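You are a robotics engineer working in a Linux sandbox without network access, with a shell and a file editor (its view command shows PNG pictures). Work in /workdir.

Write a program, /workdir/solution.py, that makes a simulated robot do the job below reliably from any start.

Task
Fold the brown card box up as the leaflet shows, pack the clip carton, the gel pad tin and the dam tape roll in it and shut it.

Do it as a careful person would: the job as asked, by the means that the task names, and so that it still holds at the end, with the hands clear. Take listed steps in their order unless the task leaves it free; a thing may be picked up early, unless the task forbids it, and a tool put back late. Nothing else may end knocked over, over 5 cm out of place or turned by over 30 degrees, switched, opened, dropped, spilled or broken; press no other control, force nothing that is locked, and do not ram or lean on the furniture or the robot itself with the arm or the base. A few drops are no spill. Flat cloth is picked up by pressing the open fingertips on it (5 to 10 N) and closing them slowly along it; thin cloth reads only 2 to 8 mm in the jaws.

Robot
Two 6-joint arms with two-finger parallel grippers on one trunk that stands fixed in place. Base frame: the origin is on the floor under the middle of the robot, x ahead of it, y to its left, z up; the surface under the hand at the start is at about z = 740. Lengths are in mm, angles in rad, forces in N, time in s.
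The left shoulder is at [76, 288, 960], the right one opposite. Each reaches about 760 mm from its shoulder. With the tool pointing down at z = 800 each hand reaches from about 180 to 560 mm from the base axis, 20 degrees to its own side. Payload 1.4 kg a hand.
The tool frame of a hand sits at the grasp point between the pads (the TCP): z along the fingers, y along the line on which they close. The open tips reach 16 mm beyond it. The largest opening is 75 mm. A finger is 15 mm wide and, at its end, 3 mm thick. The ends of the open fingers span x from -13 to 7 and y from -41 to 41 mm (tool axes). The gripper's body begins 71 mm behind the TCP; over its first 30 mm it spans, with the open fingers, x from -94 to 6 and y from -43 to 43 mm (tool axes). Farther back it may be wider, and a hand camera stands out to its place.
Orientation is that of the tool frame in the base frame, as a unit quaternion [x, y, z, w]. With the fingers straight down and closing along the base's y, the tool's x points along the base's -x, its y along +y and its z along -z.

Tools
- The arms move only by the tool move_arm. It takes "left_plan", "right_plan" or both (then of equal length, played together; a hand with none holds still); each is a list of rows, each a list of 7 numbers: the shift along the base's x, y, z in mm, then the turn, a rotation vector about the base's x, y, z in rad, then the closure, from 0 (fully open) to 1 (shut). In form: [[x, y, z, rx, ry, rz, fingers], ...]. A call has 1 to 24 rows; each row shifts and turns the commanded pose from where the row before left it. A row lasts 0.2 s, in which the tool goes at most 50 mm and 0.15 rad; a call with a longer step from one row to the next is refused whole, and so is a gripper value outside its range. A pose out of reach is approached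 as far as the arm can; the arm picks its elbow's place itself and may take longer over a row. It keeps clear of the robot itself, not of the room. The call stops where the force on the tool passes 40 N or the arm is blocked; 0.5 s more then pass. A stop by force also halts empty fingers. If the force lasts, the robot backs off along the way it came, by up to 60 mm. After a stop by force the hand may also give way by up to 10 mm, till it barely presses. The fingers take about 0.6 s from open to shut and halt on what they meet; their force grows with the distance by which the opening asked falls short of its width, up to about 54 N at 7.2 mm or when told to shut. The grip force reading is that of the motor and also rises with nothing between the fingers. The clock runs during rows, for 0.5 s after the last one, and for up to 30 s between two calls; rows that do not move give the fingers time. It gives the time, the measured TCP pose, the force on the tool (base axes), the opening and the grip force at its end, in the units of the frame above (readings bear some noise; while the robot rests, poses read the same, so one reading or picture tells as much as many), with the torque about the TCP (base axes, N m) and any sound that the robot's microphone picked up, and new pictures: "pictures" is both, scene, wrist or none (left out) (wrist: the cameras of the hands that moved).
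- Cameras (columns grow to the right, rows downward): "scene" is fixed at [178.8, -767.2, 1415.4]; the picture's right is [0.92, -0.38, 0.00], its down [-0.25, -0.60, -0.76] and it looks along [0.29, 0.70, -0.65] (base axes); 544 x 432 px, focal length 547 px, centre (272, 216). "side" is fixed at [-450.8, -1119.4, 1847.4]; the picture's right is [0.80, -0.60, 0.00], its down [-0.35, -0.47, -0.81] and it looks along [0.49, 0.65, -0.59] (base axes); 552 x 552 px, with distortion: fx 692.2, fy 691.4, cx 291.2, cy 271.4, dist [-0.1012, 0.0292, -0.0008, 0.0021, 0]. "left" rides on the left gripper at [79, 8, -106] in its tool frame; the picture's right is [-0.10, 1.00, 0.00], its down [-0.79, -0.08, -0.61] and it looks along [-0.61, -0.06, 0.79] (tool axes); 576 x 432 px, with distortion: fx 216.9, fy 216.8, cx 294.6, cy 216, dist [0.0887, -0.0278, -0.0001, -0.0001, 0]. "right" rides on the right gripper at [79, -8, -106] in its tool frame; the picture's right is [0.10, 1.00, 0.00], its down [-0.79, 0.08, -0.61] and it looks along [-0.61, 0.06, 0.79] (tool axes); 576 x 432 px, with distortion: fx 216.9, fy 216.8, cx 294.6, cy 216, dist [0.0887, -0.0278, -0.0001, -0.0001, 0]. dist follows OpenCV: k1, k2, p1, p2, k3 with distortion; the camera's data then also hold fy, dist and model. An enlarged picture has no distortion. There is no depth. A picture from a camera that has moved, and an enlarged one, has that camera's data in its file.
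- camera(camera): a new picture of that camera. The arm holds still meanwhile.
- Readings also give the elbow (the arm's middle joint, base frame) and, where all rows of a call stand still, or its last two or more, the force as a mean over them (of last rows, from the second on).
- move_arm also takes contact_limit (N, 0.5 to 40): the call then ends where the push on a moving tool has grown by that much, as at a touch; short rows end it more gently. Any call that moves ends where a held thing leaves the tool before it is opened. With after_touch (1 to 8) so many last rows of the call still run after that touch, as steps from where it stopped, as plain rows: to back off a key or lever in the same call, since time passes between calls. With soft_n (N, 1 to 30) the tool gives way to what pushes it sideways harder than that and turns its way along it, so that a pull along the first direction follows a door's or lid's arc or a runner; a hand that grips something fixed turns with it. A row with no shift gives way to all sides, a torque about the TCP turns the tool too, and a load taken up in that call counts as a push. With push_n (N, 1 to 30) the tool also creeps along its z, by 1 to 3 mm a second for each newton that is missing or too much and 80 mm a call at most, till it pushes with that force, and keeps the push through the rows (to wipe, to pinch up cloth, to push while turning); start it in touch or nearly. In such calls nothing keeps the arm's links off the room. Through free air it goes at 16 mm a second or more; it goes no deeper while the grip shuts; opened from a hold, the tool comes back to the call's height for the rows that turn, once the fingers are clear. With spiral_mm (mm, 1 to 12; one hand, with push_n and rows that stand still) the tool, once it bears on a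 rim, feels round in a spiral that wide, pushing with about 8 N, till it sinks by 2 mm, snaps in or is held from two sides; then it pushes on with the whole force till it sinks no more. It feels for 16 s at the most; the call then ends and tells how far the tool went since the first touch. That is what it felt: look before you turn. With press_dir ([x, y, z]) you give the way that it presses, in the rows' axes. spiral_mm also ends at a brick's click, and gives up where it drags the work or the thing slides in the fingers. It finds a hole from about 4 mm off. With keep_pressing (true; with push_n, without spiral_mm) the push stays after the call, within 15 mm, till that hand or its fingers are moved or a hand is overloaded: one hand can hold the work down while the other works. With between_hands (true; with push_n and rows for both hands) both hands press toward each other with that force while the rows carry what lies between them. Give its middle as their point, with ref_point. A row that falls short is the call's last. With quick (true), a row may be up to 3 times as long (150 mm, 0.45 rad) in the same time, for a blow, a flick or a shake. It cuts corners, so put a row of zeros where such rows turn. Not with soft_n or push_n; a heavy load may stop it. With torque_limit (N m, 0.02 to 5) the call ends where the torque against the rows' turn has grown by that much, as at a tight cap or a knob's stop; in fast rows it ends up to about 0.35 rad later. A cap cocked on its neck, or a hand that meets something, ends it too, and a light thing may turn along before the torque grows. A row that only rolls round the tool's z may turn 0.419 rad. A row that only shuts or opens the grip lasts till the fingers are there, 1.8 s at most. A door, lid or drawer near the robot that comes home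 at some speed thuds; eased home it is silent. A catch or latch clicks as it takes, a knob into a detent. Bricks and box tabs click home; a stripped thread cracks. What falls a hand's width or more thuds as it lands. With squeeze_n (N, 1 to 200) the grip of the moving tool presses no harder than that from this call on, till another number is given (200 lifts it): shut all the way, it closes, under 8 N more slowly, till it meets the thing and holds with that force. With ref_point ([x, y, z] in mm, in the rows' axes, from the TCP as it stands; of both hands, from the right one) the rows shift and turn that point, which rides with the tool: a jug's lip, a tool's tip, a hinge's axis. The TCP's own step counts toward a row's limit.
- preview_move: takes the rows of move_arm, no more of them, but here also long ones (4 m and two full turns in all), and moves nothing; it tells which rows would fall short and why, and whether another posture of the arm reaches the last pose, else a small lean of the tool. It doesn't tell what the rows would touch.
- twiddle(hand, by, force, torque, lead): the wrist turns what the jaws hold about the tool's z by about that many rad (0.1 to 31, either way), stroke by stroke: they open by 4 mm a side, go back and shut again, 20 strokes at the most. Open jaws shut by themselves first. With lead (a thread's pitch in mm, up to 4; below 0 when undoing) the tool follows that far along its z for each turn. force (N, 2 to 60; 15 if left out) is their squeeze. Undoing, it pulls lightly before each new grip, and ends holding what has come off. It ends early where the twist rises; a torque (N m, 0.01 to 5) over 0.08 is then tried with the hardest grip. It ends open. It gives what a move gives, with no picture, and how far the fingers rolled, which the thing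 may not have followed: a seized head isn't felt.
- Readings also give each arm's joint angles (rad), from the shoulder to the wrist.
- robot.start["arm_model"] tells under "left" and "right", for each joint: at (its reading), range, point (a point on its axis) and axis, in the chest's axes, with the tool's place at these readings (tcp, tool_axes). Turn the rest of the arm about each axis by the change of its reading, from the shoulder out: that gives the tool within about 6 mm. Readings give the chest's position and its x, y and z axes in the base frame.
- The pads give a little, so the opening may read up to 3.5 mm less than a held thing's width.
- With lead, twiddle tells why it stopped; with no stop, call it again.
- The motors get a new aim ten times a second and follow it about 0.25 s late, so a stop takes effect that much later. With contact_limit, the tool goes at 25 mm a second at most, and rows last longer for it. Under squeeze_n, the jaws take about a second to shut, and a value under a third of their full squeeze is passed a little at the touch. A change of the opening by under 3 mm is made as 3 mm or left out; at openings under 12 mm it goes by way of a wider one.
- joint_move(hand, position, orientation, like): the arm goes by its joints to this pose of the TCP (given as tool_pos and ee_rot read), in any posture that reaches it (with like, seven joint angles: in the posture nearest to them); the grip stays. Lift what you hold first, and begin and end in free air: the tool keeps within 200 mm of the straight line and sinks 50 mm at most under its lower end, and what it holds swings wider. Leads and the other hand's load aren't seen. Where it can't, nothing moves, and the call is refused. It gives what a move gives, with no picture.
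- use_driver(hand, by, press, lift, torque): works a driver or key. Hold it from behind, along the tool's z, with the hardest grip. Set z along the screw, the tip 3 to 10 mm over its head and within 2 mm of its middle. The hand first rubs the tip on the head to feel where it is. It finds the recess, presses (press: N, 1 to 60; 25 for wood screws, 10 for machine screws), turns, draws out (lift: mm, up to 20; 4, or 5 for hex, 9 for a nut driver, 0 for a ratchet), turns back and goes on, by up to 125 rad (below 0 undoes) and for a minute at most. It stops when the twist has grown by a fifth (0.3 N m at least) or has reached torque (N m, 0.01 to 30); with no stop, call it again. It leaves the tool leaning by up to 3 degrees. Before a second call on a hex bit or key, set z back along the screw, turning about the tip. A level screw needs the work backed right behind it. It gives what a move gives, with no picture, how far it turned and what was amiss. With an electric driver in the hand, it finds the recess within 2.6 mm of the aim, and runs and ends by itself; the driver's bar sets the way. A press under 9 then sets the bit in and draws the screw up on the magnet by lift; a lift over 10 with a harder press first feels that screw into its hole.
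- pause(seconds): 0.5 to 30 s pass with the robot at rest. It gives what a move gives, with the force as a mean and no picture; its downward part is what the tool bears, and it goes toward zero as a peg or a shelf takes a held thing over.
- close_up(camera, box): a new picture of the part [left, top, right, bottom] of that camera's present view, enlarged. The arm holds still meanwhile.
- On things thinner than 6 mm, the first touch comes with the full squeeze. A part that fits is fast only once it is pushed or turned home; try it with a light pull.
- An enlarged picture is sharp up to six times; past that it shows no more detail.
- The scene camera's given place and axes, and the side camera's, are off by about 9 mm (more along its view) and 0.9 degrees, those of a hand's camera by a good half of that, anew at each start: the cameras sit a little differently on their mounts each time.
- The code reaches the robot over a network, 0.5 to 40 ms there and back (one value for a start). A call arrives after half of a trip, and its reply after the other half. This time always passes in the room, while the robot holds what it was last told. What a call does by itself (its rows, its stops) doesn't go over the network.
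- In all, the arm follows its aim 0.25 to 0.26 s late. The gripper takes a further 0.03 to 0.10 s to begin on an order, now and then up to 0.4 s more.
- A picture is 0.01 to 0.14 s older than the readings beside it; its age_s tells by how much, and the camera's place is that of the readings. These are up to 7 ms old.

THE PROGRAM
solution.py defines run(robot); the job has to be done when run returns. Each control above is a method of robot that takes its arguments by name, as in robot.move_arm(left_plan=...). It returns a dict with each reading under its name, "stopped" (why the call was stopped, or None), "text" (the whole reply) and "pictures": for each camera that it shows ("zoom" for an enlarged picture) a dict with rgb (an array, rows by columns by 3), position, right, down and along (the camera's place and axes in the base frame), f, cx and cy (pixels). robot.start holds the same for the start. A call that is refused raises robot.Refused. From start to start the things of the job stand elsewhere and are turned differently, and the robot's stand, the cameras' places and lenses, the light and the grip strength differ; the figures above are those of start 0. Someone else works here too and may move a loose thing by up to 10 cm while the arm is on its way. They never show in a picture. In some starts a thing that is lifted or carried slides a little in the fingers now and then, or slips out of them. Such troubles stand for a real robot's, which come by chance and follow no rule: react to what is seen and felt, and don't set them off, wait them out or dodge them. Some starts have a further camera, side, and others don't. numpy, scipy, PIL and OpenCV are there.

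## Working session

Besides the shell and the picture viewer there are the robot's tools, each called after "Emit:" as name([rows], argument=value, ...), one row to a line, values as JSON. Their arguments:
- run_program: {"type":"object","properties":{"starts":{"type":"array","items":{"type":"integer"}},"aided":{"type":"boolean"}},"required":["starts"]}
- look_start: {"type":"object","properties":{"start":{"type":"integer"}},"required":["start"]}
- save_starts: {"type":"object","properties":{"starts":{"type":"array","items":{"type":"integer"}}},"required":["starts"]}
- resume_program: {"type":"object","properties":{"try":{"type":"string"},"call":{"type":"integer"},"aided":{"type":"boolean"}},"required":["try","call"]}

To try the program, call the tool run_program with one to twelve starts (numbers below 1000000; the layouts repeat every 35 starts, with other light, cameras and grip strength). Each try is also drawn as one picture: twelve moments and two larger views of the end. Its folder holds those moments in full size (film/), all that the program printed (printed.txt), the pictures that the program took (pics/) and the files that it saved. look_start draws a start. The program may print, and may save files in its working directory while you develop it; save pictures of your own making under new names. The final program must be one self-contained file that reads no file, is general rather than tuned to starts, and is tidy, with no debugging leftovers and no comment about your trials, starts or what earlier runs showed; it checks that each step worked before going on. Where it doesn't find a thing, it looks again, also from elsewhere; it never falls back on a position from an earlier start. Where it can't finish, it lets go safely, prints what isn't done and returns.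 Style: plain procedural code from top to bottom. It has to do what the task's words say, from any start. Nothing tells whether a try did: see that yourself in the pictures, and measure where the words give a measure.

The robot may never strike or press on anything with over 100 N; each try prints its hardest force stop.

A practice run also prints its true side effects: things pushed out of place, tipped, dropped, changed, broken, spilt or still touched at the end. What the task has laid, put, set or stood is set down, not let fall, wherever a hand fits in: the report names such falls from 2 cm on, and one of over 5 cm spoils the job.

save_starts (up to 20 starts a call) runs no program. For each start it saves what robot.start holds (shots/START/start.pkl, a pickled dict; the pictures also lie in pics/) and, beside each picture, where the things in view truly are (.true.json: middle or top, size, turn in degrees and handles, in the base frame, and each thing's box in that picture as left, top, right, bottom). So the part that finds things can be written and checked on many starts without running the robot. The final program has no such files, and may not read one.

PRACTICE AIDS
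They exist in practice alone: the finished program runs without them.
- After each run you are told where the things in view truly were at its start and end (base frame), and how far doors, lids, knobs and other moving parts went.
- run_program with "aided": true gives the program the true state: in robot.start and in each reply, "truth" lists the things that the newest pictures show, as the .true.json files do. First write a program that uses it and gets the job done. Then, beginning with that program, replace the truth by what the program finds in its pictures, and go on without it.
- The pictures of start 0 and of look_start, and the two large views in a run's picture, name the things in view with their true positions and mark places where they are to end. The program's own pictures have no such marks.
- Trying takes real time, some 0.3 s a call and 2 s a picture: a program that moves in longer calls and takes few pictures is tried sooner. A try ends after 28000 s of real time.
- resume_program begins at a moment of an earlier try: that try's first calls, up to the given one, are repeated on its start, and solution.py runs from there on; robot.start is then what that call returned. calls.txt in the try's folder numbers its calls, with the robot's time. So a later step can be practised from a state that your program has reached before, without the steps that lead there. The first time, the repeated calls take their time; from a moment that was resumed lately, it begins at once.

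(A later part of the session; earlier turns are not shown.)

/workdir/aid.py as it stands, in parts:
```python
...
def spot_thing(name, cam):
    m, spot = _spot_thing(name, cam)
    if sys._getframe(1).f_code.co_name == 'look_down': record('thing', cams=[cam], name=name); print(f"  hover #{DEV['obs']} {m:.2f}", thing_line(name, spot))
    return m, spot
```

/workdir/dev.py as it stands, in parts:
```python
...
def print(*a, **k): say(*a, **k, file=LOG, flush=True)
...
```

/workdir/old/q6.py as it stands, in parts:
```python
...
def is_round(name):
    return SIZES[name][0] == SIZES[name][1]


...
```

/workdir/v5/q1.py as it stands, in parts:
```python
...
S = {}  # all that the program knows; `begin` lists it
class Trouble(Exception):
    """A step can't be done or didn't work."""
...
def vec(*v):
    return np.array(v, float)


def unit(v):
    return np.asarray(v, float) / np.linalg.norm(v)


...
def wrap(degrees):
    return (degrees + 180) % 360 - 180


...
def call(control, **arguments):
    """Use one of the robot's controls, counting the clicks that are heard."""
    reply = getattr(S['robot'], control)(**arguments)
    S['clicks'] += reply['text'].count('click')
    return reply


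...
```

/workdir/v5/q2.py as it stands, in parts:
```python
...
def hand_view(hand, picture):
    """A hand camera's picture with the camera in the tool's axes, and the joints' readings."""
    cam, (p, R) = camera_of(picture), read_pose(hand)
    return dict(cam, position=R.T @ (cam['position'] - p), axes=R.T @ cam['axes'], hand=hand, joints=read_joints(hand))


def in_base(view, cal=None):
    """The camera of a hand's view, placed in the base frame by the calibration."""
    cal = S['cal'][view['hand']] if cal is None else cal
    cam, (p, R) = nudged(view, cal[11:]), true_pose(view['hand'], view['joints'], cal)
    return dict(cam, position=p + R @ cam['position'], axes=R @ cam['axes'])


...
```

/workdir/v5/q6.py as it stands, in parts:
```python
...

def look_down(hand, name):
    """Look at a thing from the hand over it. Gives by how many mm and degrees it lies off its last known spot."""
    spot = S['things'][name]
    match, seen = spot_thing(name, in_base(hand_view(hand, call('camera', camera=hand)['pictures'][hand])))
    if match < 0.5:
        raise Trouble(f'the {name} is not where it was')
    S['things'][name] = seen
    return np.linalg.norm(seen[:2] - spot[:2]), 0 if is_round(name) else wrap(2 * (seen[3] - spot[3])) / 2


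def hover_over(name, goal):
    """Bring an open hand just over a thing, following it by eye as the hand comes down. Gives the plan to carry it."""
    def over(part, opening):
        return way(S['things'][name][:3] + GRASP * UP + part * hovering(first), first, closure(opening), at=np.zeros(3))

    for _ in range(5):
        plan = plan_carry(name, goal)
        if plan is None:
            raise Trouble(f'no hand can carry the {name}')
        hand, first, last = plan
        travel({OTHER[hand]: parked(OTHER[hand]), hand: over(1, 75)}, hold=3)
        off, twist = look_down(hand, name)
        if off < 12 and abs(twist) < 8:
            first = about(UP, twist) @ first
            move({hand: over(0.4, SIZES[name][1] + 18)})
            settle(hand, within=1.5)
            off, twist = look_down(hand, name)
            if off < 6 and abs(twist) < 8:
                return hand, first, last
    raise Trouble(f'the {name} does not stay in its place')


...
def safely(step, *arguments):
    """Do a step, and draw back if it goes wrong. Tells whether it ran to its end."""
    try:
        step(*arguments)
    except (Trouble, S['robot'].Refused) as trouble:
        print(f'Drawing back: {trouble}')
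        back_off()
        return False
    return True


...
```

View /workdir/pics/s.png

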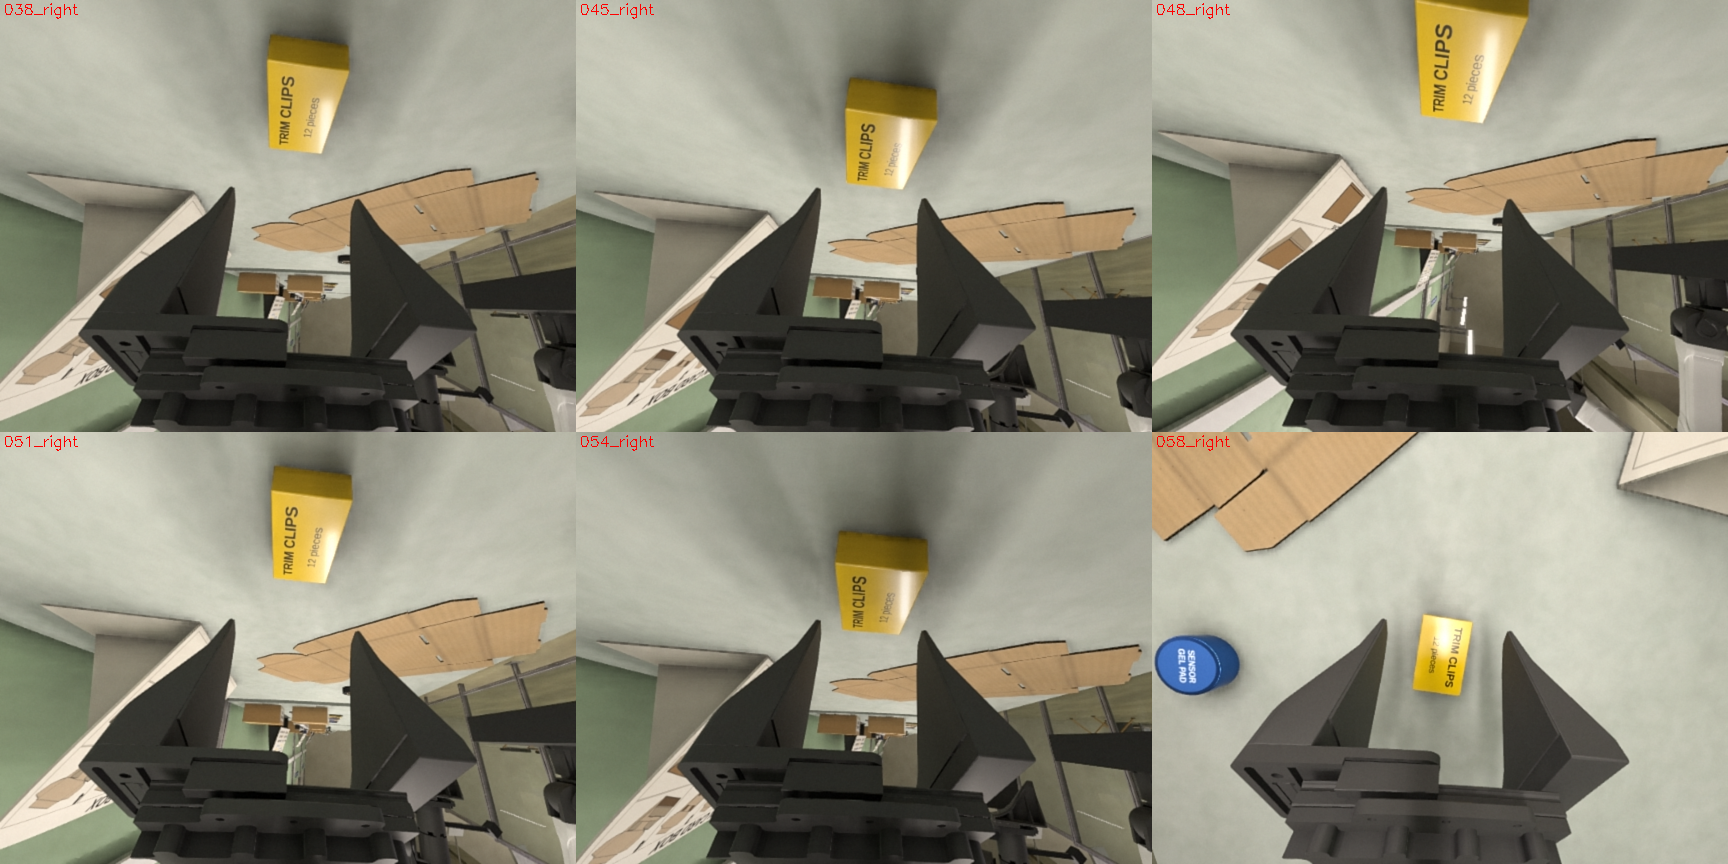

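```bash
cd /workdir && python - <<'E'
s=open('q6.py').read()
old=s[s.index('def look_down(hand, name):'):s.index('def hover_over(')]
new='''def look_down(hand, name):
    """Look at a thing from the hand over it. Gives by how many mm and degrees it lies off its last known spot.

    A flat view tells little about how far away a thing is, so what counts is its shift across the line of sight."""
    spot, cam = S['things'][name], in_base(hand_view(hand, call('camera', camera=hand)['pictures'][hand]))
    match, seen = spot_thing(name, cam)
    if match < 0.5:
        raise Trouble(f'the {name} is not where it was')
    sight, shift = unit(spot[:3] - cam['position']), (seen[:3] - spot[:3]) * [1, 1, 0]
    across = shift - sight * (shift @ sight)
    S['things'][name] = vec(*(spot[:2] + across[:2]), *seen[2:]) if np.linalg.norm(shift) < 18 else seen
    off = np.linalg.norm(across if np.linalg.norm(shift) < 18 else shift)
    return off, 0 if is_round(name) else wrap(2 * (seen[3] - spot[3])) / 2


'''
new='''def look_down(hand, name):
    """Look at a thing from the hand over it. Gives by how many mm and degrees it lies off its last known spot.

    A flat view tells little about distance, so of a small shift only the part across the line of sight counts."""
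    spot, cam = S['things'][name], in_base(hand_view(hand, call('camera', camera=hand)['pictures'][hand]))
    match, seen = spot_thing(name, cam)
    if match < 0.5:
        raise Trouble(f'the {name} is not where it was')
    sight, shift = unit(spot[:3] - cam['position']), vec(*(seen[:2] - spot[:2]), 0)
    if np.linalg.norm(shift) < 18:
        shift -= sight * (shift @ sight)
    S['things'][name] = vec(*(spot[:2] + shift[:2]), *seen[2:])
    return np.linalg.norm(shift), 0 if is_round(name) else wrap(2 * (seen[3] - spot[3])) / 2


'''
s=s.replace(old,new)
s=s.replace("print(f'Drawing back: {trouble}')","print(f'Drawing back from {step.__name__}: {trouble}')")
open('q6.py','w').write(s)
E
grep -n "look_down\|def vec" -A3 aid.py q1.py | head -40; sed -n '/^def move(/,/^def settle/p' q1.py
```

```text
aid.py:28:    if sys._getframe(1).f_code.co_name == 'look_down': record('thing', cams=[cam], name=name); print(f"  hover #{DEV['obs']} {m:.2f}", thing_line(name, spot))
aid.py-29-    return m, spot
--
q1.py:33:def vec(*v):
q1.py-34-    return np.array(v, float)
q1.py-35-
q1.py-36-
def move(ways, speed=200, turn=0.65, hold=2, slipping=0, pictures=None, **options):
    """Run way points, given by hand, at `speed` mm and `turn` rad a second at most.

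    Any stop is a trouble, but where card is meant to slip out of the fingers the move goes on `slipping` times."""
    ways = {h: w if isinstance(w, list) else [w] for h, w in ways.items()}
    plan = {h: aims(h, path) for h, path in sample(ways, speed, turn).items()}
    rows = rows_for(plan, hold)
    for i in range(0, len(rows), 24):
        if pictures and i + 24 >= len(rows):
            options['pictures'] = pictures
        reply = act('move_arm', **{h + '_plan': [row[h] for row in rows[i:i + 24]] for h in plan}, **options)
        if reply['stopped'] or 'short by' in reply['text']:
            kept = {h: way(a['p'] + a['R'] @ a['at'], a['R'], force=a['force']) for h, a in S['arm'].items()}
            for h in HANDS if reply['stopped'] else plan:
                adopt(h)
            for h in plan:
                S['arm'][h]['grip'] = rows[i][h][6]
            if slipping and 'left the tool' in str(reply['stopped']):
                return move(kept | ways, speed=speed, turn=turn, hold=hold, slipping=slipping - 1, **options)
            raise Trouble(f'a move was cut short ({reply["stopped"] or "out of reach"})')
    for h in plan:
        S['arm'][h].update(plan[h][-1])


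def settle(*hands, within=1.0):
```

```bash
cd /workdir && grep -h "STOP" runs/1[01]?_start*/log.txt 2>/dev/null | sed -E 's/STOP [0-9]+ ([a-z_]+):[0-9]+ (stopped in row [0-9]+ )?/\1 /' | cut -c1-90 | sort | uniq -c | sort -rn | head -24
```

```text
     18    press_along (right hand): the held thing left the tool; the commanded pose is now the m
      3    slide_blank (right hand): the arm was blocked (hand on something outside); the commande
      2    grip_card (right hand): the force on the tool passed its limit at 40 N (the readings ar
      2    back_off None ["right hand out of reach, approached as far as the arm can: row 1 (row 1
      1    slide_blank None ["right hand out of reach, approached as far as the arm can: row 2 (ro
      1    slide_blank None ["right hand out of reach, approached as far as the arm can: row 1 (ro
      1    pry_up (left hand): the force on the tool passed its limit at 40 N (the readings are fr
      1    carry None ['right hand out of reach, approached as far as the arm can: row 11 (row 11:
      1    carry (right hand): the held thing left the tool; the commanded pose is now the measure
```

```bash
cd /workdir && ./mk.sh q1.py q2.py q3.py q4.py q7.py q8.py q5.py q6.py && python lint.py | grep -v "^shadow\|^unused local\|^S keys\|^longest"; python -c "import solution" && cp solution.py final_v6.py && mkdir -p v6 && cp q?.py v6/ && diff final_v5.py final_v6.py
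```

```text
unused globals {'run'}
dups set()
long [] blank3 [] trailing []
1801,1803c1801,1805
<     """Look at a thing from the hand over it. Gives by how many mm and degrees it lies off its last known spot."""
<     spot = S['things'][name]
<     match, seen = spot_thing(name, in_base(hand_view(hand, call('camera', camera=hand)['pictures'][hand])))
---
>     """Look at a thing from the hand over it. Gives by how many mm and degrees it lies off its last known spot.
> 
>     A flat view tells little about distance, so of a small shift only the part across the line of sight counts."""
>     spot, cam = S['things'][name], in_base(hand_view(hand, call('camera', camera=hand)['pictures'][hand]))
>     match, seen = spot_thing(name, cam)
1806,1807c1808,1812
<     S['things'][name] = seen
<     return np.linalg.norm(seen[:2] - spot[:2]), 0 if is_round(name) else wrap(2 * (seen[3] - spot[3])) / 2
---
>     sight, shift = unit(spot[:3] - cam['position']), vec(*(seen[:2] - spot[:2]), 0)
>     if np.linalg.norm(shift) < 18:
>         shift -= sight * (shift @ sight)
>     S['things'][name] = vec(*(spot[:2] + shift[:2]), *seen[2:])
>     return np.linalg.norm(shift), 0 if is_round(name) else wrap(2 * (seen[3] - spot[3])) / 2
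1954c1959
<         print(f'Drawing back: {trouble}')
---
>         print(f'Drawing back from {step.__name__}: {trouble}')
```

Emit:
run_program(starts=[350,355,358,364,368,372,376,377,380,382,383,384])

```text
start 350: the program ran to its end; ended at 1293 s after 435 calls; force stops 0; side effects: none; picture: runs/120_start350/film.png
truly, at the start (base frame, mm): brown card box middle [493.0, -165.0, 741.0], turned -3.0 degrees; clip carton middle [290.0, 75.0, 750.0], turned 175.0 degrees; brown card box inside top [493.0, -163.0, 743.0], turned -3.0 degrees; gel pad tin middle [468.0, -421.0, 749.0], turned 92.0 degrees; dam tape roll middle [348.0, 253.0, 749.0], turned -4.0 degrees; brown card box left lid wing middle [403.0, 25.0, 741.0], turned to 0.0 degrees (shut 90.0, open 0.0); brown card box left back ear middle [387.0, -66.0, 741.0], turned to 0.0 degrees (shut 90.0, open 0.0); brown card box left side middle [382.0, -159.0, 741.0], turned to -0.0 degrees (shut 90.0, open 0.0); brown card box left front ear middle [377.0, -254.0, 741.0], turned to -0.0 degrees (shut 90.0, open 0.0); brown card box lid middle [503.0, 17.0, 741.0], turned to -0.0 degrees (shut 90.0, open 0.0); brown card box lid flap middle [507.0, 101.0, 741.0], turned to 0.0 degrees (shut 90.0, open 0.0); brown card box back wall middle [498.0, -71.0, 741.0], turned to -0.0 degrees (shut 90.0, open 0.0); brown card box front wall middle [488.0, -259.0, 741.0], turned to -0.0 degrees (shut 90.0, open 0.0); brown card box wall top middle [486.0, -287.0, 741.0], turned to -0.0 degrees (shut 90.0, open 0.0); brown card box inner wall middle [485.0, -314.0, 741.0], turned to 0.0 degrees (shut 90.0, open 0.0); brown card box right lid wing middle [603.0, 14.0, 741.0], turned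 to 0.0 degrees (shut 90.0, open 0.0)
truly, at the end (base frame, mm): brown card box middle [379.0, -23.0, 741.0], turned 0.0 degrees; clip carton middle [422.0, -17.0, 753.0], turned 91.0 degrees; brown card box inside top [379.0, -21.0, 743.0], turned 0.0 degrees; gel pad tin middle [368.0, 5.0, 752.0], turned 92.0 degrees; dam tape roll middle [331.0, -39.0, 752.0], turned -5.0 degrees; brown card box left front ear middle [322.0, -89.0, 766.0], turned to 89.6 degrees (shut 90.0, open 0.0); brown card box wall top middle [379.0, -89.0, 791.0], turned to 89.7 degrees (shut 90.0, open 0.0); brown card box front wall middle [379.0, -92.0, 766.0], turned to 89.4 degrees (shut 90.0, open 0.0); brown card box inner wall middle [379.0, -85.0, 766.0], turned to 89.5 degrees (shut 90.0, open 0.0); brown card box lid flap middle [379.0, -81.0, 767.0], turned to 86.1 degrees (shut 90.0, open 0.0); brown card box right front ear middle [436.0, -89.0, 766.0], turned to 89.6 degrees (shut 90.0, open 0.0); brown card box left back ear middle [319.0, 43.0, 766.0], turned to 89.5 degrees (shut 90.0, open 0.0); brown card box back wall middle [378.0, 47.0, 766.0], turned to 87.8 degrees (shut 90.0, open 0.0); brown card box left side middle [292.0, -23.0, 766.0], turned to 89.6 degrees (shut 90.0, open 0.0); brown card box left lid wing middle [296.0, -19.0, 770.0], turned to 88.5 degrees (shut 90.0, open 0.0); brown card box lid middle [379.0, -16.0, 789.0], turned to 93.6 degrees (shut 90.0, open 0.0)
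truly, parts that move: brown card box left lid wing turns from 90 (shut) to 0 (open) degrees: 0 at the start, 0 to 150.6 on the way, 88.5 at the end; brown card box left back ear turns from 90 (shut) to 0 (open) degrees: 0 at the start, -10.2 to 152.7 on the way, 89.5 at the end; brown card box left side turns from 90 (shut) to 0 (open) degrees: -0 at the start, -0 to 139.5 on the way, 89.6 at the end; brown card box left front ear turns from 90 (shut) to 0 (open) degrees: -0 at the start, -10.2 to 153.9 on the way, 89.6 at the end; brown card box lid turns from 90 (shut) to 0 (open) degrees: -0 at the start, -0.8 to 93.6 on the way, 93.6 at the end; brown card box lid flap turns from 90 (shut) to 0 (open) degrees: 0 at the start, -17 to 116.5 on the way, 86.1 at the end; brown card box back wall turns from 90 (shut) to 0 (open) degrees: -0 at the start, -1.2 to 90.5 on the way, 87.8 at the end; brown card box front wall turns from 90 (shut) to 0 (open) degrees: -0 at the start, -2.6 to 90.9 on the way, 89.4 at the end
The box is folded, packed and shut.

start 355: the program ran to its end; ended at 1317 s after 456 calls; force stops 0; side effects: none; picture: runs/120_start355/film.png
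truly, at the start (base frame, mm): brown card box middle [402.0, 100.0, 741.0], turned -120.0 degrees; clip carton middle [648.0, -156.0, 750.0], turned -28.0 degrees; brown card box inside top [404.0, 99.0, 743.0], turned -120.0 degrees; gel pad tin middle [537.0, -195.0, 749.0], turned -24.0 degrees; dam tape roll middle [524.0, 414.0, 749.0], turned -78.0 degrees; brown card box left front ear middle [376.0, 244.0, 741.0], turned to -0.0 degrees (shut 90.0, open 0.0); brown card box wall top middle [297.0, 161.0, 741.0], turned to -0.0 degrees (shut 90.0, open 0.0); brown card box inner wall middle [273.0, 175.0, 741.0], turned to -0.0 degrees (shut 90.0, open 0.0); brown card box front wall middle [321.0, 147.0, 741.0], turned to -0.0 degrees (shut 90.0, open 0.0); brown card box left side middle [458.0, 196.0, 741.0], turned to -0.0 degrees (shut 90.0, open 0.0); brown card box right front ear middle [265.0, 52.0, 741.0], turned to -0.0 degrees (shut 90.0, open 0.0); brown card box right side middle [347.0, 4.0, 741.0], turned to 0.0 degrees (shut 90.0, open 0.0); brown card box left back ear middle [539.0, 149.0, 741.0], turned to 0.0 degrees (shut 90.0, open 0.0); brown card box back wall middle [484.0, 53.0, 741.0], turned to -0.0 degrees (shut 90.0, open 0.0); brown card box right back ear middle [427.0, -43.0, 741.0], turned to 0.0 degrees (shut 90.0, open 0.0); brown card box left lid wing middle [613.0, 94.0, 741.0], turned to 0.0 degrees (shut 90.0, open 0.0)
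truly, at the end (base frame, mm): brown card box middle [373.0, -28.0, 741.0], turned -1.0 degrees; clip carton middle [421.0, -27.0, 753.0], turned 90.0 degrees; brown card box inside top [373.0, -26.0, 743.0], turned -1.0 degrees; dam tape roll middle [331.0, -48.0, 752.0], turned -152.0 degrees; brown card box left front ear middle [315.0, -93.0, 766.0], turned to 89.6 degrees (shut 90.0, open 0.0); brown card box wall top middle [372.0, -94.0, 791.0], turned to 90.1 degrees (shut 90.0, open 0.0); brown card box front wall middle [372.0, -97.0, 766.0], turned to 89.4 degrees (shut 90.0, open 0.0); brown card box inner wall middle [372.0, -90.0, 766.0], turned to 89.1 degrees (shut 90.0, open 0.0); brown card box lid flap middle [372.0, -86.0, 766.0], turned to 86.7 degrees (shut 90.0, open 0.0); brown card box right front ear middle [429.0, -94.0, 766.0], turned to 89.6 degrees (shut 90.0, open 0.0); brown card box left back ear middle [315.0, 39.0, 766.0], turned to 89.6 degrees (shut 90.0, open 0.0); brown card box back wall middle [373.0, 42.0, 766.0], turned to 88.8 degrees (shut 90.0, open 0.0); brown card box left side middle [286.0, -27.0, 766.0], turned to 90.7 degrees (shut 90.0, open 0.0); brown card box left lid wing middle [290.0, -23.0, 770.0], turned to 88.9 degrees (shut 90.0, open 0.0); brown card box lid middle [373.0, -22.0, 788.0], turned to 93.2 degrees (shut 90.0, open 0.0); brown card box right lid wing middle [455.0, -25.0, 770.0], turned to 88.5 degrees (shut 90.0, open 0.0)
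truly, parts that move: brown card box left front ear turns from 90 (shut) to 0 (open) degrees: -0 at the start, -11.4 to 153.9 on the way, 89.6 at the end; brown card box wall top turns from 90 (shut) to 0 (open) degrees: -0 at the start, -0.5 to 98.6 on the way, 90.1 at the end; brown card box inner wall turns from 90 (shut) to 0 (open) degrees: -0 at the start, -0 to 111.6 on the way, 89.1 at the end; brown card box front wall turns from 90 (shut) to 0 (open) degrees: -0 at the start, -2.3 to 90.9 on the way, 89.4 at the end; brown card box left side turns from 90 (shut) to 0 (open) degrees: -0 at the start, -0 to 140.1 on the way, 90.7 at the end; brown card box right front ear turns from 90 (shut) to 0 (open) degrees: -0 at the start, -11 to 153.9 on the way, 89.6 at the end; brown card box right side turns from 90 (shut) to 0 (open) degrees: 0 at the start, 0 to 139.8 on the way, 89.5 at the end; brown card box left back ear turns from 90 (shut) to 0 (open) degrees: 0 at the start, -11.4 to 153.5 on the way, 89.6 at the end
The box is folded, packed and shut.

start 358: the program ran to its end; ended at 1305 s after 452 calls; force stops 0; side effects: none; picture: runs/120_start358/film.png
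truly, at the start (base frame, mm): brown card box middle [404.0, 41.0, 741.0], turned -71.0 degrees; clip carton middle [456.0, -155.0, 750.0], turned -144.0 degrees; brown card box inside top [405.0, 42.0, 743.0], turned -71.0 degrees; gel pad tin middle [574.0, -188.0, 749.0], turned -108.0 degrees; dam tape roll middle [463.0, 340.0, 749.0], turned 59.0 degrees; brown card box right front ear middle [350.0, -95.0, 741.0], turned to -0.0 degrees (shut 90.0, open 0.0); brown card box left front ear middle [278.0, 115.0, 741.0], turned to -0.0 degrees (shut 90.0, open 0.0); brown card box right side middle [440.0, -64.0, 741.0], turned to -0.0 degrees (shut 90.0, open 0.0); brown card box left side middle [367.0, 146.0, 741.0], turned to -0.0 degrees (shut 90.0, open 0.0); brown card box front wall middle [315.0, 11.0, 741.0], turned to -0.0 degrees (shut 90.0, open 0.0); brown card box wall top middle [289.0, 2.0, 741.0], turned to -0.0 degrees (shut 90.0, open 0.0); brown card box inner wall middle [263.0, -7.0, 741.0], turned to 0.0 degrees (shut 90.0, open 0.0); brown card box left back ear middle [456.0, 177.0, 741.0], turned to 0.0 degrees (shut 90.0, open 0.0); brown card box right back ear middle [528.0, -33.0, 741.0], turned to 0.0 degrees (shut 90.0, open 0.0); brown card box back wall middle [492.0, 72.0, 741.0], turned to -0.0 degrees (shut 90.0, open 0.0); brown card box left lid wing middle [546.0, 197.0, 741.0], turned to 0.0 degrees (shut 90.0, open 0.0)
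truly, at the end (base frame, mm): brown card box middle [382.0, -25.0, 741.0], turned -3.0 degrees; clip carton middle [428.0, -28.0, 753.0], turned -93.0 degrees; brown card box inside top [382.0, -23.0, 743.0], turned -3.0 degrees; gel pad tin middle [372.0, 0.0, 752.0], turned 177.0 degrees; dam tape roll middle [338.0, -40.0, 752.0], turned 59.0 degrees; brown card box wall top middle [379.0, -91.0, 791.0], turned to 90.4 degrees (shut 90.0, open 0.0); brown card box left front ear middle [322.0, -88.0, 766.0], turned to 89.6 degrees (shut 90.0, open 0.0); brown card box front wall middle [379.0, -94.0, 766.0], turned to 89.4 degrees (shut 90.0, open 0.0); brown card box inner wall middle [379.0, -87.0, 766.0], turned to 88.8 degrees (shut 90.0, open 0.0); brown card box lid flap middle [379.0, -83.0, 767.0], turned to 86.5 degrees (shut 90.0, open 0.0); brown card box right front ear middle [436.0, -93.0, 766.0], turned to 89.6 degrees (shut 90.0, open 0.0); brown card box left back ear middle [326.0, 44.0, 766.0], turned to 89.5 degrees (shut 90.0, open 0.0); brown card box back wall middle [385.0, 45.0, 766.0], turned to 88.1 degrees (shut 90.0, open 0.0); brown card box left side middle [296.0, -21.0, 766.0], turned to 90.2 degrees (shut 90.0, open 0.0); brown card box left lid wing middle [300.0, -17.0, 770.0], turned to 88.3 degrees (shut 90.0, open 0.0); brown card box lid middle [382.0, -18.0, 789.0], turned to 93.3 degrees (shut 90.0, open 0.0)
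truly, parts that move: brown card box right front ear turns from 90 (shut) to 0 (open) degrees: -0 at the start, -10.1 to 153.4 on the way, 89.6 at the end; brown card box left front ear turns from 90 (shut) to 0 (open) degrees: -0 at the start, -9.5 to 153.6 on the way, 89.6 at the end; brown card box right side turns from 90 (shut) to 0 (open) degrees: -0 at the start, -0.1 to 139.4 on the way, 89.4 at the end; brown card box left side turns from 90 (shut) to 0 (open) degrees: -0 at the start, -0 to 139.1 on the way, 90.2 at the end; brown card box front wall turns from 90 (shut) to 0 (open) degrees: -0 at the start, -1.4 to 90.7 on the way, 89.4 at the end; brown card box wall top turns from 90 (shut) to 0 (open) degrees: -0 at the start, -0.5 to 98.5 on the way, 90.4 at the end; brown card box inner wall turns from 90 (shut) to 0 (open) degrees: 0 at the start, 0 to 108.2 on the way, 88.8 at the end; brown card box left back ear turns from 90 (shut) to 0 (open) degrees: 0 at the start, -9.5 to 153.7 on the way, 89.5 at the end
Drawing back from roll_front: the inner wall did not go down
The box is folded, packed and shut.

start 364: the program ran to its end; ended at 1371 s after 466 calls; force stops 0; side effects: none; picture: runs/120_start364/film.png
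truly, at the start (base frame, mm): brown card box middle [460.0, 130.0, 741.0], turned -118.0 degrees; clip carton middle [472.0, -173.0, 750.0], turned -13.0 degrees; brown card box inside top [461.0, 129.0, 743.0], turned -118.0 degrees; gel pad tin middle [486.0, -73.0, 749.0], turned -130.0 degrees; dam tape roll middle [595.0, 521.0, 749.0], turned 22.0 degrees; brown card box inner wall middle [328.0, 200.0, 741.0], turned to -0.0 degrees (shut 90.0, open 0.0); brown card box wall top middle [352.0, 187.0, 741.0], turned to -0.0 degrees (shut 90.0, open 0.0); brown card box left front ear middle [428.0, 272.0, 741.0], turned to -0.0 degrees (shut 90.0, open 0.0); brown card box front wall middle [377.0, 174.0, 741.0], turned to -0.0 degrees (shut 90.0, open 0.0); brown card box left side middle [512.0, 228.0, 741.0], turned to 0.0 degrees (shut 90.0, open 0.0); brown card box right front ear middle [324.0, 77.0, 741.0], turned to -0.0 degrees (shut 90.0, open 0.0); brown card box right side middle [407.0, 32.0, 741.0], turned to 0.0 degrees (shut 90.0, open 0.0); brown card box left back ear middle [594.0, 184.0, 741.0], turned to 0.0 degrees (shut 90.0, open 0.0); brown card box back wall middle [542.0, 86.0, 741.0], turned to -0.0 degrees (shut 90.0, open 0.0); brown card box right back ear middle [490.0, -12.0, 741.0], turned to 0.0 degrees (shut 90.0, open 0.0)
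truly, at the end (base frame, mm): brown card box middle [390.0, -21.0, 741.0], turned -1.0 degrees; clip carton middle [437.0, -20.0, 753.0], turned 89.0 degrees; brown card box inside top [390.0, -19.0, 743.0], turned -1.0 degrees; gel pad tin middle [383.0, 2.0, 752.0], turned -102.0 degrees; dam tape roll middle [347.0, -47.0, 752.0], turned -75.0 degrees; brown card box left front ear middle [332.0, -86.0, 765.0], turned to 89.6 degrees (shut 90.0, open 0.0); brown card box wall top middle [389.0, -87.0, 791.0], turned to 89.3 degrees (shut 90.0, open 0.0); brown card box front wall middle [389.0, -90.0, 766.0], turned to 89.4 degrees (shut 90.0, open 0.0); brown card box inner wall middle [389.0, -83.0, 766.0], turned to 89.8 degrees (shut 90.0, open 0.0); brown card box lid flap middle [389.0, -78.0, 764.0], turned to 84.3 degrees (shut 90.0, open 0.0); brown card box right front ear middle [447.0, -88.0, 766.0], turned to 89.6 degrees (shut 90.0, open 0.0); brown card box left back ear middle [333.0, 46.0, 765.0], turned to 89.5 degrees (shut 90.0, open 0.0); brown card box back wall middle [392.0, 49.0, 766.0], turned to 87.6 degrees (shut 90.0, open 0.0); brown card box left side middle [304.0, -19.0, 766.0], turned to 91.2 degrees (shut 90.0, open 0.0); brown card box left lid wing middle [308.0, -14.0, 769.0], turned to 89.1 degrees (shut 90.0, open 0.0); brown card box lid middle [391.0, -14.0, 787.0], turned to 95.3 degrees (shut 90.0, open 0.0)
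truly, parts that move: brown card box inner wall turns from 90 (shut) to 0 (open) degrees: -0 at the start, -0 to 111.4 on the way, 89.8 at the end; brown card box wall top turns from 90 (shut) to 0 (open) degrees: -0 at the start, -0.1 to 97.6 on the way, 89.3 at the end; brown card box left front ear turns from 90 (shut) to 0 (open) degrees: -0 at the start, -8.9 to 153.8 on the way, 89.6 at the end; brown card box front wall turns from 90 (shut) to 0 (open) degrees: -0 at the start, -2.5 to 90.8 on the way, 89.4 at the end; brown card box left side turns from 90 (shut) to 0 (open) degrees: 0 at the start, 0 to 138.9 on the way, 91.2 at the end; brown card box right front ear turns from 90 (shut) to 0 (open) degrees: -0 at the start, -8.8 to 153.7 on the way, 89.6 at the end; brown card box right side turns from 90 (shut) to 0 (open) degrees: 0 at the start, 0 to 138.8 on the way, 89.7 at the end; brown card box left back ear turns from 90 (shut) to 0 (open) degrees: 0 at the start, -8.9 to 153.7 on the way, 89.5 at the end
The box is folded, packed and shut.

start 368: the program ran to its end; ended at 1287 s after 420 calls; force stops 0; side effects: none; picture: runs/120_start368/film.png
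truly, at the start (base frame, mm): brown card box middle [344.0, -63.0, 741.0], turned -92.0 degrees; clip carton middle [225.0, -287.0, 750.0], turned 121.0 degrees; brown card box inside top [346.0, -63.0, 743.0], turned -92.0 degrees; gel pad tin middle [321.0, -286.0, 749.0], turned -89.0 degrees; dam tape roll middle [230.0, 146.0, 749.0], turned -112.0 degrees; brown card box left front ear middle [253.0, 51.0, 741.0], turned to -0.0 degrees (shut 90.0, open 0.0); brown card box left side middle [348.0, 48.0, 741.0], turned to 0.0 degrees (shut 90.0, open 0.0); brown card box front wall middle [250.0, -60.0, 741.0], turned to -0.0 degrees (shut 90.0, open 0.0); brown card box wall top middle [222.0, -59.0, 741.0], turned to -0.0 degrees (shut 90.0, open 0.0); brown card box right front ear middle [245.0, -171.0, 741.0], turned to -0.0 degrees (shut 90.0, open 0.0); brown card box right side middle [340.0, -174.0, 741.0], turned to 0.0 degrees (shut 90.0, open 0.0); brown card box inner wall middle [195.0, -58.0, 741.0], turned to -0.0 degrees (shut 90.0, open 0.0); brown card box left back ear middle [441.0, 45.0, 741.0], turned to 0.0 degrees (shut 90.0, open 0.0); brown card box right back ear middle [434.0, -177.0, 741.0], turned to 0.0 degrees (shut 90.0, open 0.0); brown card box back wall middle [438.0, -66.0, 741.0], turned to -0.0 degrees (shut 90.0, open 0.0); brown card box left lid wing middle [532.0, 31.0, 741.0], turned to 0.0 degrees (shut 90.0, open 0.0)
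truly, at the end (base frame, mm): brown card box middle [389.0, -28.0, 741.0], turned 0.0 degrees; clip carton middle [436.0, -27.0, 753.0], turned -91.0 degrees; brown card box inside top [389.0, -26.0, 743.0], turned 0.0 degrees; gel pad tin middle [377.0, -4.0, 752.0], turned -74.0 degrees; dam tape roll middle [343.0, -47.0, 752.0], turned 175.0 degrees; brown card box left front ear middle [332.0, -94.0, 765.0], turned to 89.6 degrees (shut 90.0, open 0.0); brown card box wall top middle [389.0, -94.0, 791.0], turned to 89.3 degrees (shut 90.0, open 0.0); brown card box front wall middle [389.0, -97.0, 766.0], turned to 89.4 degrees (shut 90.0, open 0.0); brown card box inner wall middle [389.0, -90.0, 766.0], turned to 89.9 degrees (shut 90.0, open 0.0); brown card box lid flap middle [389.0, -86.0, 769.0], turned to 86.3 degrees (shut 90.0, open 0.0); brown card box right front ear middle [446.0, -94.0, 766.0], turned to 89.6 degrees (shut 90.0, open 0.0); brown card box left back ear middle [331.0, 38.0, 765.0], turned to 89.5 degrees (shut 90.0, open 0.0); brown card box back wall middle [390.0, 42.0, 766.0], turned to 87.4 degrees (shut 90.0, open 0.0); brown card box left side middle [303.0, -27.0, 766.0], turned to 91.2 degrees (shut 90.0, open 0.0); brown card box left lid wing middle [307.0, -23.0, 771.0], turned to 88.7 degrees (shut 90.0, open 0.0); brown card box lid middle [389.0, -21.0, 790.0], turned to 93.3 degrees (shut 90.0, open 0.0)
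truly, parts that move: brown card box left front ear turns from 90 (shut) to 0 (open) degrees: -0 at the start, -7.4 to 154.1 on the way, 89.6 at the end; brown card box left side turns from 90 (shut) to 0 (open) degrees: 0 at the start, 0 to 138.1 on the way, 91.2 at the end; brown card box front wall turns from 90 (shut) to 0 (open) degrees: -0 at the start, -2.2 to 90.8 on the way, 89.4 at the end; brown card box wall top turns from 90 (shut) to 0 (open) degrees: -0 at the start, -0.1 to 98.1 on the way, 89.3 at the end; brown card box right front ear turns from 90 (shut) to 0 (open) degrees: -0 at the start, -9.4 to 154.2 on the way, 89.6 at the end; brown card box right side turns from 90 (shut) to 0 (open) degrees: 0 at the start, 0 to 139.1 on the way, 89.4 at the end; brown card box inner wall turns from 90 (shut) to 0 (open) degrees: -0 at the start, -0 to 110.6 on the way, 89.9 at the end; brown card box left back ear turns from 90 (shut) to 0 (open) degrees: 0 at the start, -7.4 to 154.5 on the way, 89.5 at the end
The box is folded, packed and shut.

start 372: the program ran to its end; ended at 1299 s after 436 calls; force stops 0; side effects: none; picture: runs/120_start372/film.png
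truly, at the start (base frame, mm): brown card box middle [437.0, -28.0, 741.0], turned -124.0 degrees; clip carton middle [273.0, -229.0, 750.0], turned 147.0 degrees; brown card box inside top [438.0, -29.0, 743.0], turned -124.0 degrees; gel pad tin middle [437.0, -264.0, 749.0], turned 7.0 degrees; dam tape roll middle [388.0, 196.0, 749.0], turned -92.0 degrees; brown card box inner wall middle [313.0, 55.0, 741.0], turned to -0.0 degrees (shut 90.0, open 0.0); brown card box wall top middle [336.0, 40.0, 741.0], turned to -0.0 degrees (shut 90.0, open 0.0); brown card box front wall middle [359.0, 24.0, 741.0], turned to -0.0 degrees (shut 90.0, open 0.0); brown card box left front ear middle [420.0, 117.0, 741.0], turned to -0.0 degrees (shut 90.0, open 0.0); brown card box right back ear middle [453.0, -172.0, 741.0], turned to 0.0 degrees (shut 90.0, open 0.0); brown card box right side middle [375.0, -120.0, 741.0], turned to 0.0 degrees (shut 90.0, open 0.0); brown card box right front ear middle [296.0, -67.0, 741.0], turned to -0.0 degrees (shut 90.0, open 0.0); brown card box right lid wing middle [536.0, -214.0, 741.0], turned to 0.0 degrees (shut 90.0, open 0.0); brown card box left side middle [499.0, 65.0, 741.0], turned to 0.0 degrees (shut 90.0, open 0.0); brown card box back wall middle [515.0, -80.0, 741.0], turned to -0.0 degrees (shut 90.0, open 0.0); brown card box lid middle [589.0, -129.0, 741.0], turned to -0.0 degrees (shut 90.0, open 0.0)
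truly, at the end (base frame, mm): brown card box middle [378.0, -33.0, 741.0], turned -2.0 degrees; clip carton middle [425.0, -39.0, 753.0], turned -92.0 degrees; brown card box inside top [379.0, -32.0, 743.0], turned -2.0 degrees; gel pad tin middle [368.0, -7.0, 752.0], turned 51.0 degrees; dam tape roll middle [332.0, -55.0, 752.0], turned -92.0 degrees; brown card box wall top middle [376.0, -99.0, 791.0], turned to 88.8 degrees (shut 90.0, open 0.0); brown card box left front ear middle [320.0, -97.0, 765.0], turned to 89.6 degrees (shut 90.0, open 0.0); brown card box front wall middle [376.0, -103.0, 766.0], turned to 89.4 degrees (shut 90.0, open 0.0); brown card box inner wall middle [376.0, -96.0, 767.0], turned to 90.4 degrees (shut 90.0, open 0.0); brown card box lid flap middle [377.0, -91.0, 770.0], turned to 86.8 degrees (shut 90.0, open 0.0); brown card box right front ear middle [434.0, -101.0, 766.0], turned to 89.6 degrees (shut 90.0, open 0.0); brown card box left back ear middle [322.0, 34.0, 765.0], turned to 89.5 degrees (shut 90.0, open 0.0); brown card box back wall middle [381.0, 37.0, 766.0], turned to 87.4 degrees (shut 90.0, open 0.0); brown card box left side middle [293.0, -31.0, 766.0], turned to 91.2 degrees (shut 90.0, open 0.0); brown card box left lid wing middle [296.0, -26.0, 772.0], turned to 88.8 degrees (shut 90.0, open 0.0); brown card box lid middle [379.0, -26.0, 790.0], turned to 92.8 degrees (shut 90.0, open 0.0)
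truly, parts that move: brown card box inner wall turns from 90 (shut) to 0 (open) degrees: -0 at the start, -0 to 110.6 on the way, 90.4 at the end; brown card box wall top turns from 90 (shut) to 0 (open) degrees: -0 at the start, -0.4 to 98.1 on the way, 88.8 at the end; brown card box front wall turns from 90 (shut) to 0 (open) degrees: -0 at the start, -0.9 to 90.9 on the way, 89.4 at the end; brown card box left front ear turns from 90 (shut) to 0 (open) degrees: -0 at the start, -9 to 153.5 on the way, 89.6 at the end; brown card box right back ear turns from 90 (shut) to 0 (open) degrees: 0 at the start, -9.6 to 152.1 on the way, 89.4 at the end; brown card box right side turns from 90 (shut) to 0 (open) degrees: 0 at the start, 0 to 139.2 on the way, 89.3 at the end; brown card box right front ear turns from 90 (shut) to 0 (open) degrees: -0 at the start, -9.6 to 154 on the way, 89.6 at the end; brown card box right lid wing turns from 90 (shut) to 0 (open) degrees: 0 at the start, -0.2 to 150.4 on the way, 88.1 at the end
The box is folded, packed and shut.

start 376: the program ran to its end; ended at 1348 s after 454 calls; force stops 0; side effects: none; picture: runs/120_start376/film.png
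truly, at the start (base frame, mm): brown card box middle [463.0, -6.0, 741.0], turned -83.0 degrees; clip carton middle [511.0, -292.0, 750.0], turned -101.0 degrees; brown card box inside top [464.0, -5.0, 743.0], turned -83.0 degrees; gel pad tin middle [662.0, -302.0, 749.0], turned 27.0 degrees; dam tape roll middle [502.0, 229.0, 749.0], turned -75.0 degrees; brown card box left front ear middle [354.0, 92.0, 741.0], turned to -0.0 degrees (shut 90.0, open 0.0); brown card box left side middle [448.0, 105.0, 741.0], turned to -0.0 degrees (shut 90.0, open 0.0); brown card box wall top middle [342.0, -21.0, 741.0], turned to -0.0 degrees (shut 90.0, open 0.0); brown card box inner wall middle [315.0, -25.0, 741.0], turned to 0.0 degrees (shut 90.0, open 0.0); brown card box front wall middle [370.0, -18.0, 741.0], turned to -0.0 degrees (shut 90.0, open 0.0); brown card box right front ear middle [383.0, -128.0, 741.0], turned to -0.0 degrees (shut 90.0, open 0.0); brown card box right side middle [477.0, -116.0, 741.0], turned to -0.0 degrees (shut 90.0, open 0.0); brown card box left back ear middle [541.0, 116.0, 741.0], turned to 0.0 degrees (shut 90.0, open 0.0); brown card box back wall middle [556.0, 7.0, 741.0], turned to -0.0 degrees (shut 90.0, open 0.0); brown card box right back ear middle [569.0, -104.0, 741.0], turned to 0.0 degrees (shut 90.0, open 0.0); brown card box left lid wing middle [633.0, 118.0, 741.0], turned to 0.0 degrees (shut 90.0, open 0.0)
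truly, at the end (base frame, mm): brown card box middle [379.0, -30.0, 741.0], turned -2.0 degrees; clip carton middle [422.0, -29.0, 753.0], turned -92.0 degrees; brown card box inside top [379.0, -28.0, 743.0], turned -2.0 degrees; gel pad tin middle [369.0, -7.0, 752.0], turned 88.0 degrees; dam tape roll middle [329.0, -46.0, 752.0], turned -78.0 degrees; brown card box left front ear middle [319.0, -94.0, 766.0], turned to 89.6 degrees (shut 90.0, open 0.0); brown card box wall top middle [377.0, -96.0, 790.0], turned to 90.7 degrees (shut 90.0, open 0.0); brown card box front wall middle [377.0, -99.0, 766.0], turned to 89.4 degrees (shut 90.0, open 0.0); brown card box inner wall middle [377.0, -92.0, 766.0], turned to 88.5 degrees (shut 90.0, open 0.0); brown card box lid flap middle [377.0, -88.0, 769.0], turned to 86.7 degrees (shut 90.0, open 0.0); brown card box left back ear middle [321.0, 38.0, 766.0], turned to 89.4 degrees (shut 90.0, open 0.0); brown card box back wall middle [381.0, 40.0, 766.0], turned to 87.4 degrees (shut 90.0, open 0.0); brown card box left side middle [292.0, -28.0, 766.0], turned to 89.4 degrees (shut 90.0, open 0.0); brown card box left lid wing middle [296.0, -23.0, 772.0], turned to 87.8 degrees (shut 90.0, open 0.0); brown card box lid middle [379.0, -23.0, 790.0], turned to 93.0 degrees (shut 90.0, open 0.0); brown card box right back ear middle [440.0, 34.0, 766.0], turned to 89.4 degrees (shut 90.0, open 0.0)
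truly, parts that move: brown card box left front ear turns from 90 (shut) to 0 (open) degrees: -0 at the start, -8.1 to 153.6 on the way, 89.6 at the end; brown card box left side turns from 90 (shut) to 0 (open) degrees: -0 at the start, -0 to 138.5 on the way, 89.4 at the end; brown card box wall top turns from 90 (shut) to 0 (open) degrees: -0 at the start, -0.5 to 98.3 on the way, 90.7 at the end; brown card box inner wall turns from 90 (shut) to 0 (open) degrees: 0 at the start, 0 to 112.6 on the way, 88.5 at the end; brown card box front wall turns from 90 (shut) to 0 (open) degrees: -0 at the start, -2.7 to 90.9 on the way, 89.4 at the end; brown card box right front ear turns from 90 (shut) to 0 (open) degrees: -0 at the start, -11.1 to 154.6 on the way, 89.6 at the end; brown card box right side turns from 90 (shut) to 0 (open) degrees: -0 at the start, -0 to 139.9 on the way, 89.4 at the end; brown card box left back ear turns from 90 (shut) to 0 (open) degrees: 0 at the start, -8.1 to 154.7 on the way, 89.4 at the end
Drawing back from slide_blank: a move was cut short (stopped in row 18 (right hand): the arm was blocked (hand on something outside); the commanded pose is now the measured one)
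The box is folded, packed and shut.

start 377: the program ran to its end; ended at 1243 s after 413 calls; force stops 0; side effects: none; picture: runs/120_start377/film.png
truly, at the start (base frame, mm): brown card box middle [449.0, 90.0, 741.0], turned -56.0 degrees; clip carton middle [580.0, -178.0, 750.0], turned -101.0 degrees; brown card box inside top [451.0, 91.0, 743.0], turned -56.0 degrees; gel pad tin middle [369.0, -178.0, 749.0], turned -98.0 degrees; dam tape roll middle [483.0, 366.0, 749.0], turned -117.0 degrees; brown card box left side middle [386.0, 182.0, 741.0], turned to -0.0 degrees (shut 90.0, open 0.0); brown card box left front ear middle [308.0, 128.0, 741.0], turned to -0.0 degrees (shut 90.0, open 0.0); brown card box left back ear middle [463.0, 235.0, 741.0], turned to 0.0 degrees (shut 90.0, open 0.0); brown card box front wall middle [372.0, 37.0, 741.0], turned to -0.0 degrees (shut 90.0, open 0.0); brown card box wall top middle [349.0, 21.0, 741.0], turned to -0.0 degrees (shut 90.0, open 0.0); brown card box inner wall middle [326.0, 6.0, 741.0], turned to 0.0 degrees (shut 90.0, open 0.0); brown card box back wall middle [526.0, 143.0, 741.0], turned to -0.0 degrees (shut 90.0, open 0.0); brown card box left lid wing middle [545.0, 278.0, 741.0], turned to 0.0 degrees (shut 90.0, open 0.0); brown card box right side middle [512.0, -1.0, 741.0], turned to -0.0 degrees (shut 90.0, open 0.0); brown card box right front ear middle [434.0, -55.0, 741.0], turned to -0.0 degrees (shut 90.0, open 0.0); brown card box lid middle [599.0, 194.0, 741.0], turned to -0.0 degrees (shut 90.0, open 0.0)
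truly, at the end (base frame, mm): brown card box middle [382.0, -23.0, 741.0], turned -1.0 degrees; clip carton middle [430.0, -22.0, 753.0], turned -90.0 degrees; brown card box inside top [382.0, -21.0, 743.0], turned -1.0 degrees; gel pad tin middle [370.0, 2.0, 752.0], turned -97.0 degrees; dam tape roll middle [334.0, -43.0, 752.0], turned -118.0 degrees; brown card box left front ear middle [324.0, -87.0, 766.0], turned to 89.6 degrees (shut 90.0, open 0.0); brown card box wall top middle [381.0, -89.0, 791.0], turned to 90.4 degrees (shut 90.0, open 0.0); brown card box front wall middle [381.0, -92.0, 766.0], turned to 89.4 degrees (shut 90.0, open 0.0); brown card box inner wall middle [381.0, -85.0, 766.0], turned to 88.8 degrees (shut 90.0, open 0.0); brown card box lid flap middle [381.0, -80.0, 770.0], turned to 86.9 degrees (shut 90.0, open 0.0); brown card box right front ear middle [438.0, -90.0, 766.0], turned to 89.6 degrees (shut 90.0, open 0.0); brown card box left back ear middle [325.0, 44.0, 766.0], turned to 89.4 degrees (shut 90.0, open 0.0); brown card box back wall middle [384.0, 47.0, 766.0], turned to 87.4 degrees (shut 90.0, open 0.0); brown card box left side middle [296.0, -21.0, 766.0], turned to 90.2 degrees (shut 90.0, open 0.0); brown card box left lid wing middle [300.0, -17.0, 772.0], turned to 88.7 degrees (shut 90.0, open 0.0); brown card box lid middle [382.0, -16.0, 790.0], turned to 92.7 degrees (shut 90.0, open 0.0)
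truly, parts that move: brown card box left side turns from 90 (shut) to 0 (open) degrees: -0 at the start, -0 to 139.5 on the way, 90.2 at the end; brown card box left front ear turns from 90 (shut) to 0 (open) degrees: -0 at the start, -10.3 to 154.1 on the way, 89.6 at the end; brown card box left back ear turns from 90 (shut) to 0 (open) degrees: 0 at the start, -10.2 to 153.5 on the way, 89.4 at the end; brown card box front wall turns from 90 (shut) to 0 (open) degrees: -0 at the start, -1.5 to 91.1 on the way, 89.4 at the end; brown card box wall top turns from 90 (shut) to 0 (open) degrees: -0 at the start, -0.5 to 98.4 on the way, 90.4 at the end; brown card box inner wall turns from 90 (shut) to 0 (open) degrees: 0 at the start, 0 to 111.4 on the way, 88.8 at the end; brown card box back wall turns from 90 (shut) to 0 (open) degrees: -0 at the start, -0.6 to 90.5 on the way, 87.4 at the end; brown card box left lid wing turns from 90 (shut) to 0 (open) degrees: 0 at the start, 0 to 150.8 on the way, 88.7 at the end
The box is folded, packed and shut.

start 380: the program ran to its end; ended at 1274 s after 435 calls; force stops 0; side effects: none; picture: runs/120_start380/film.png
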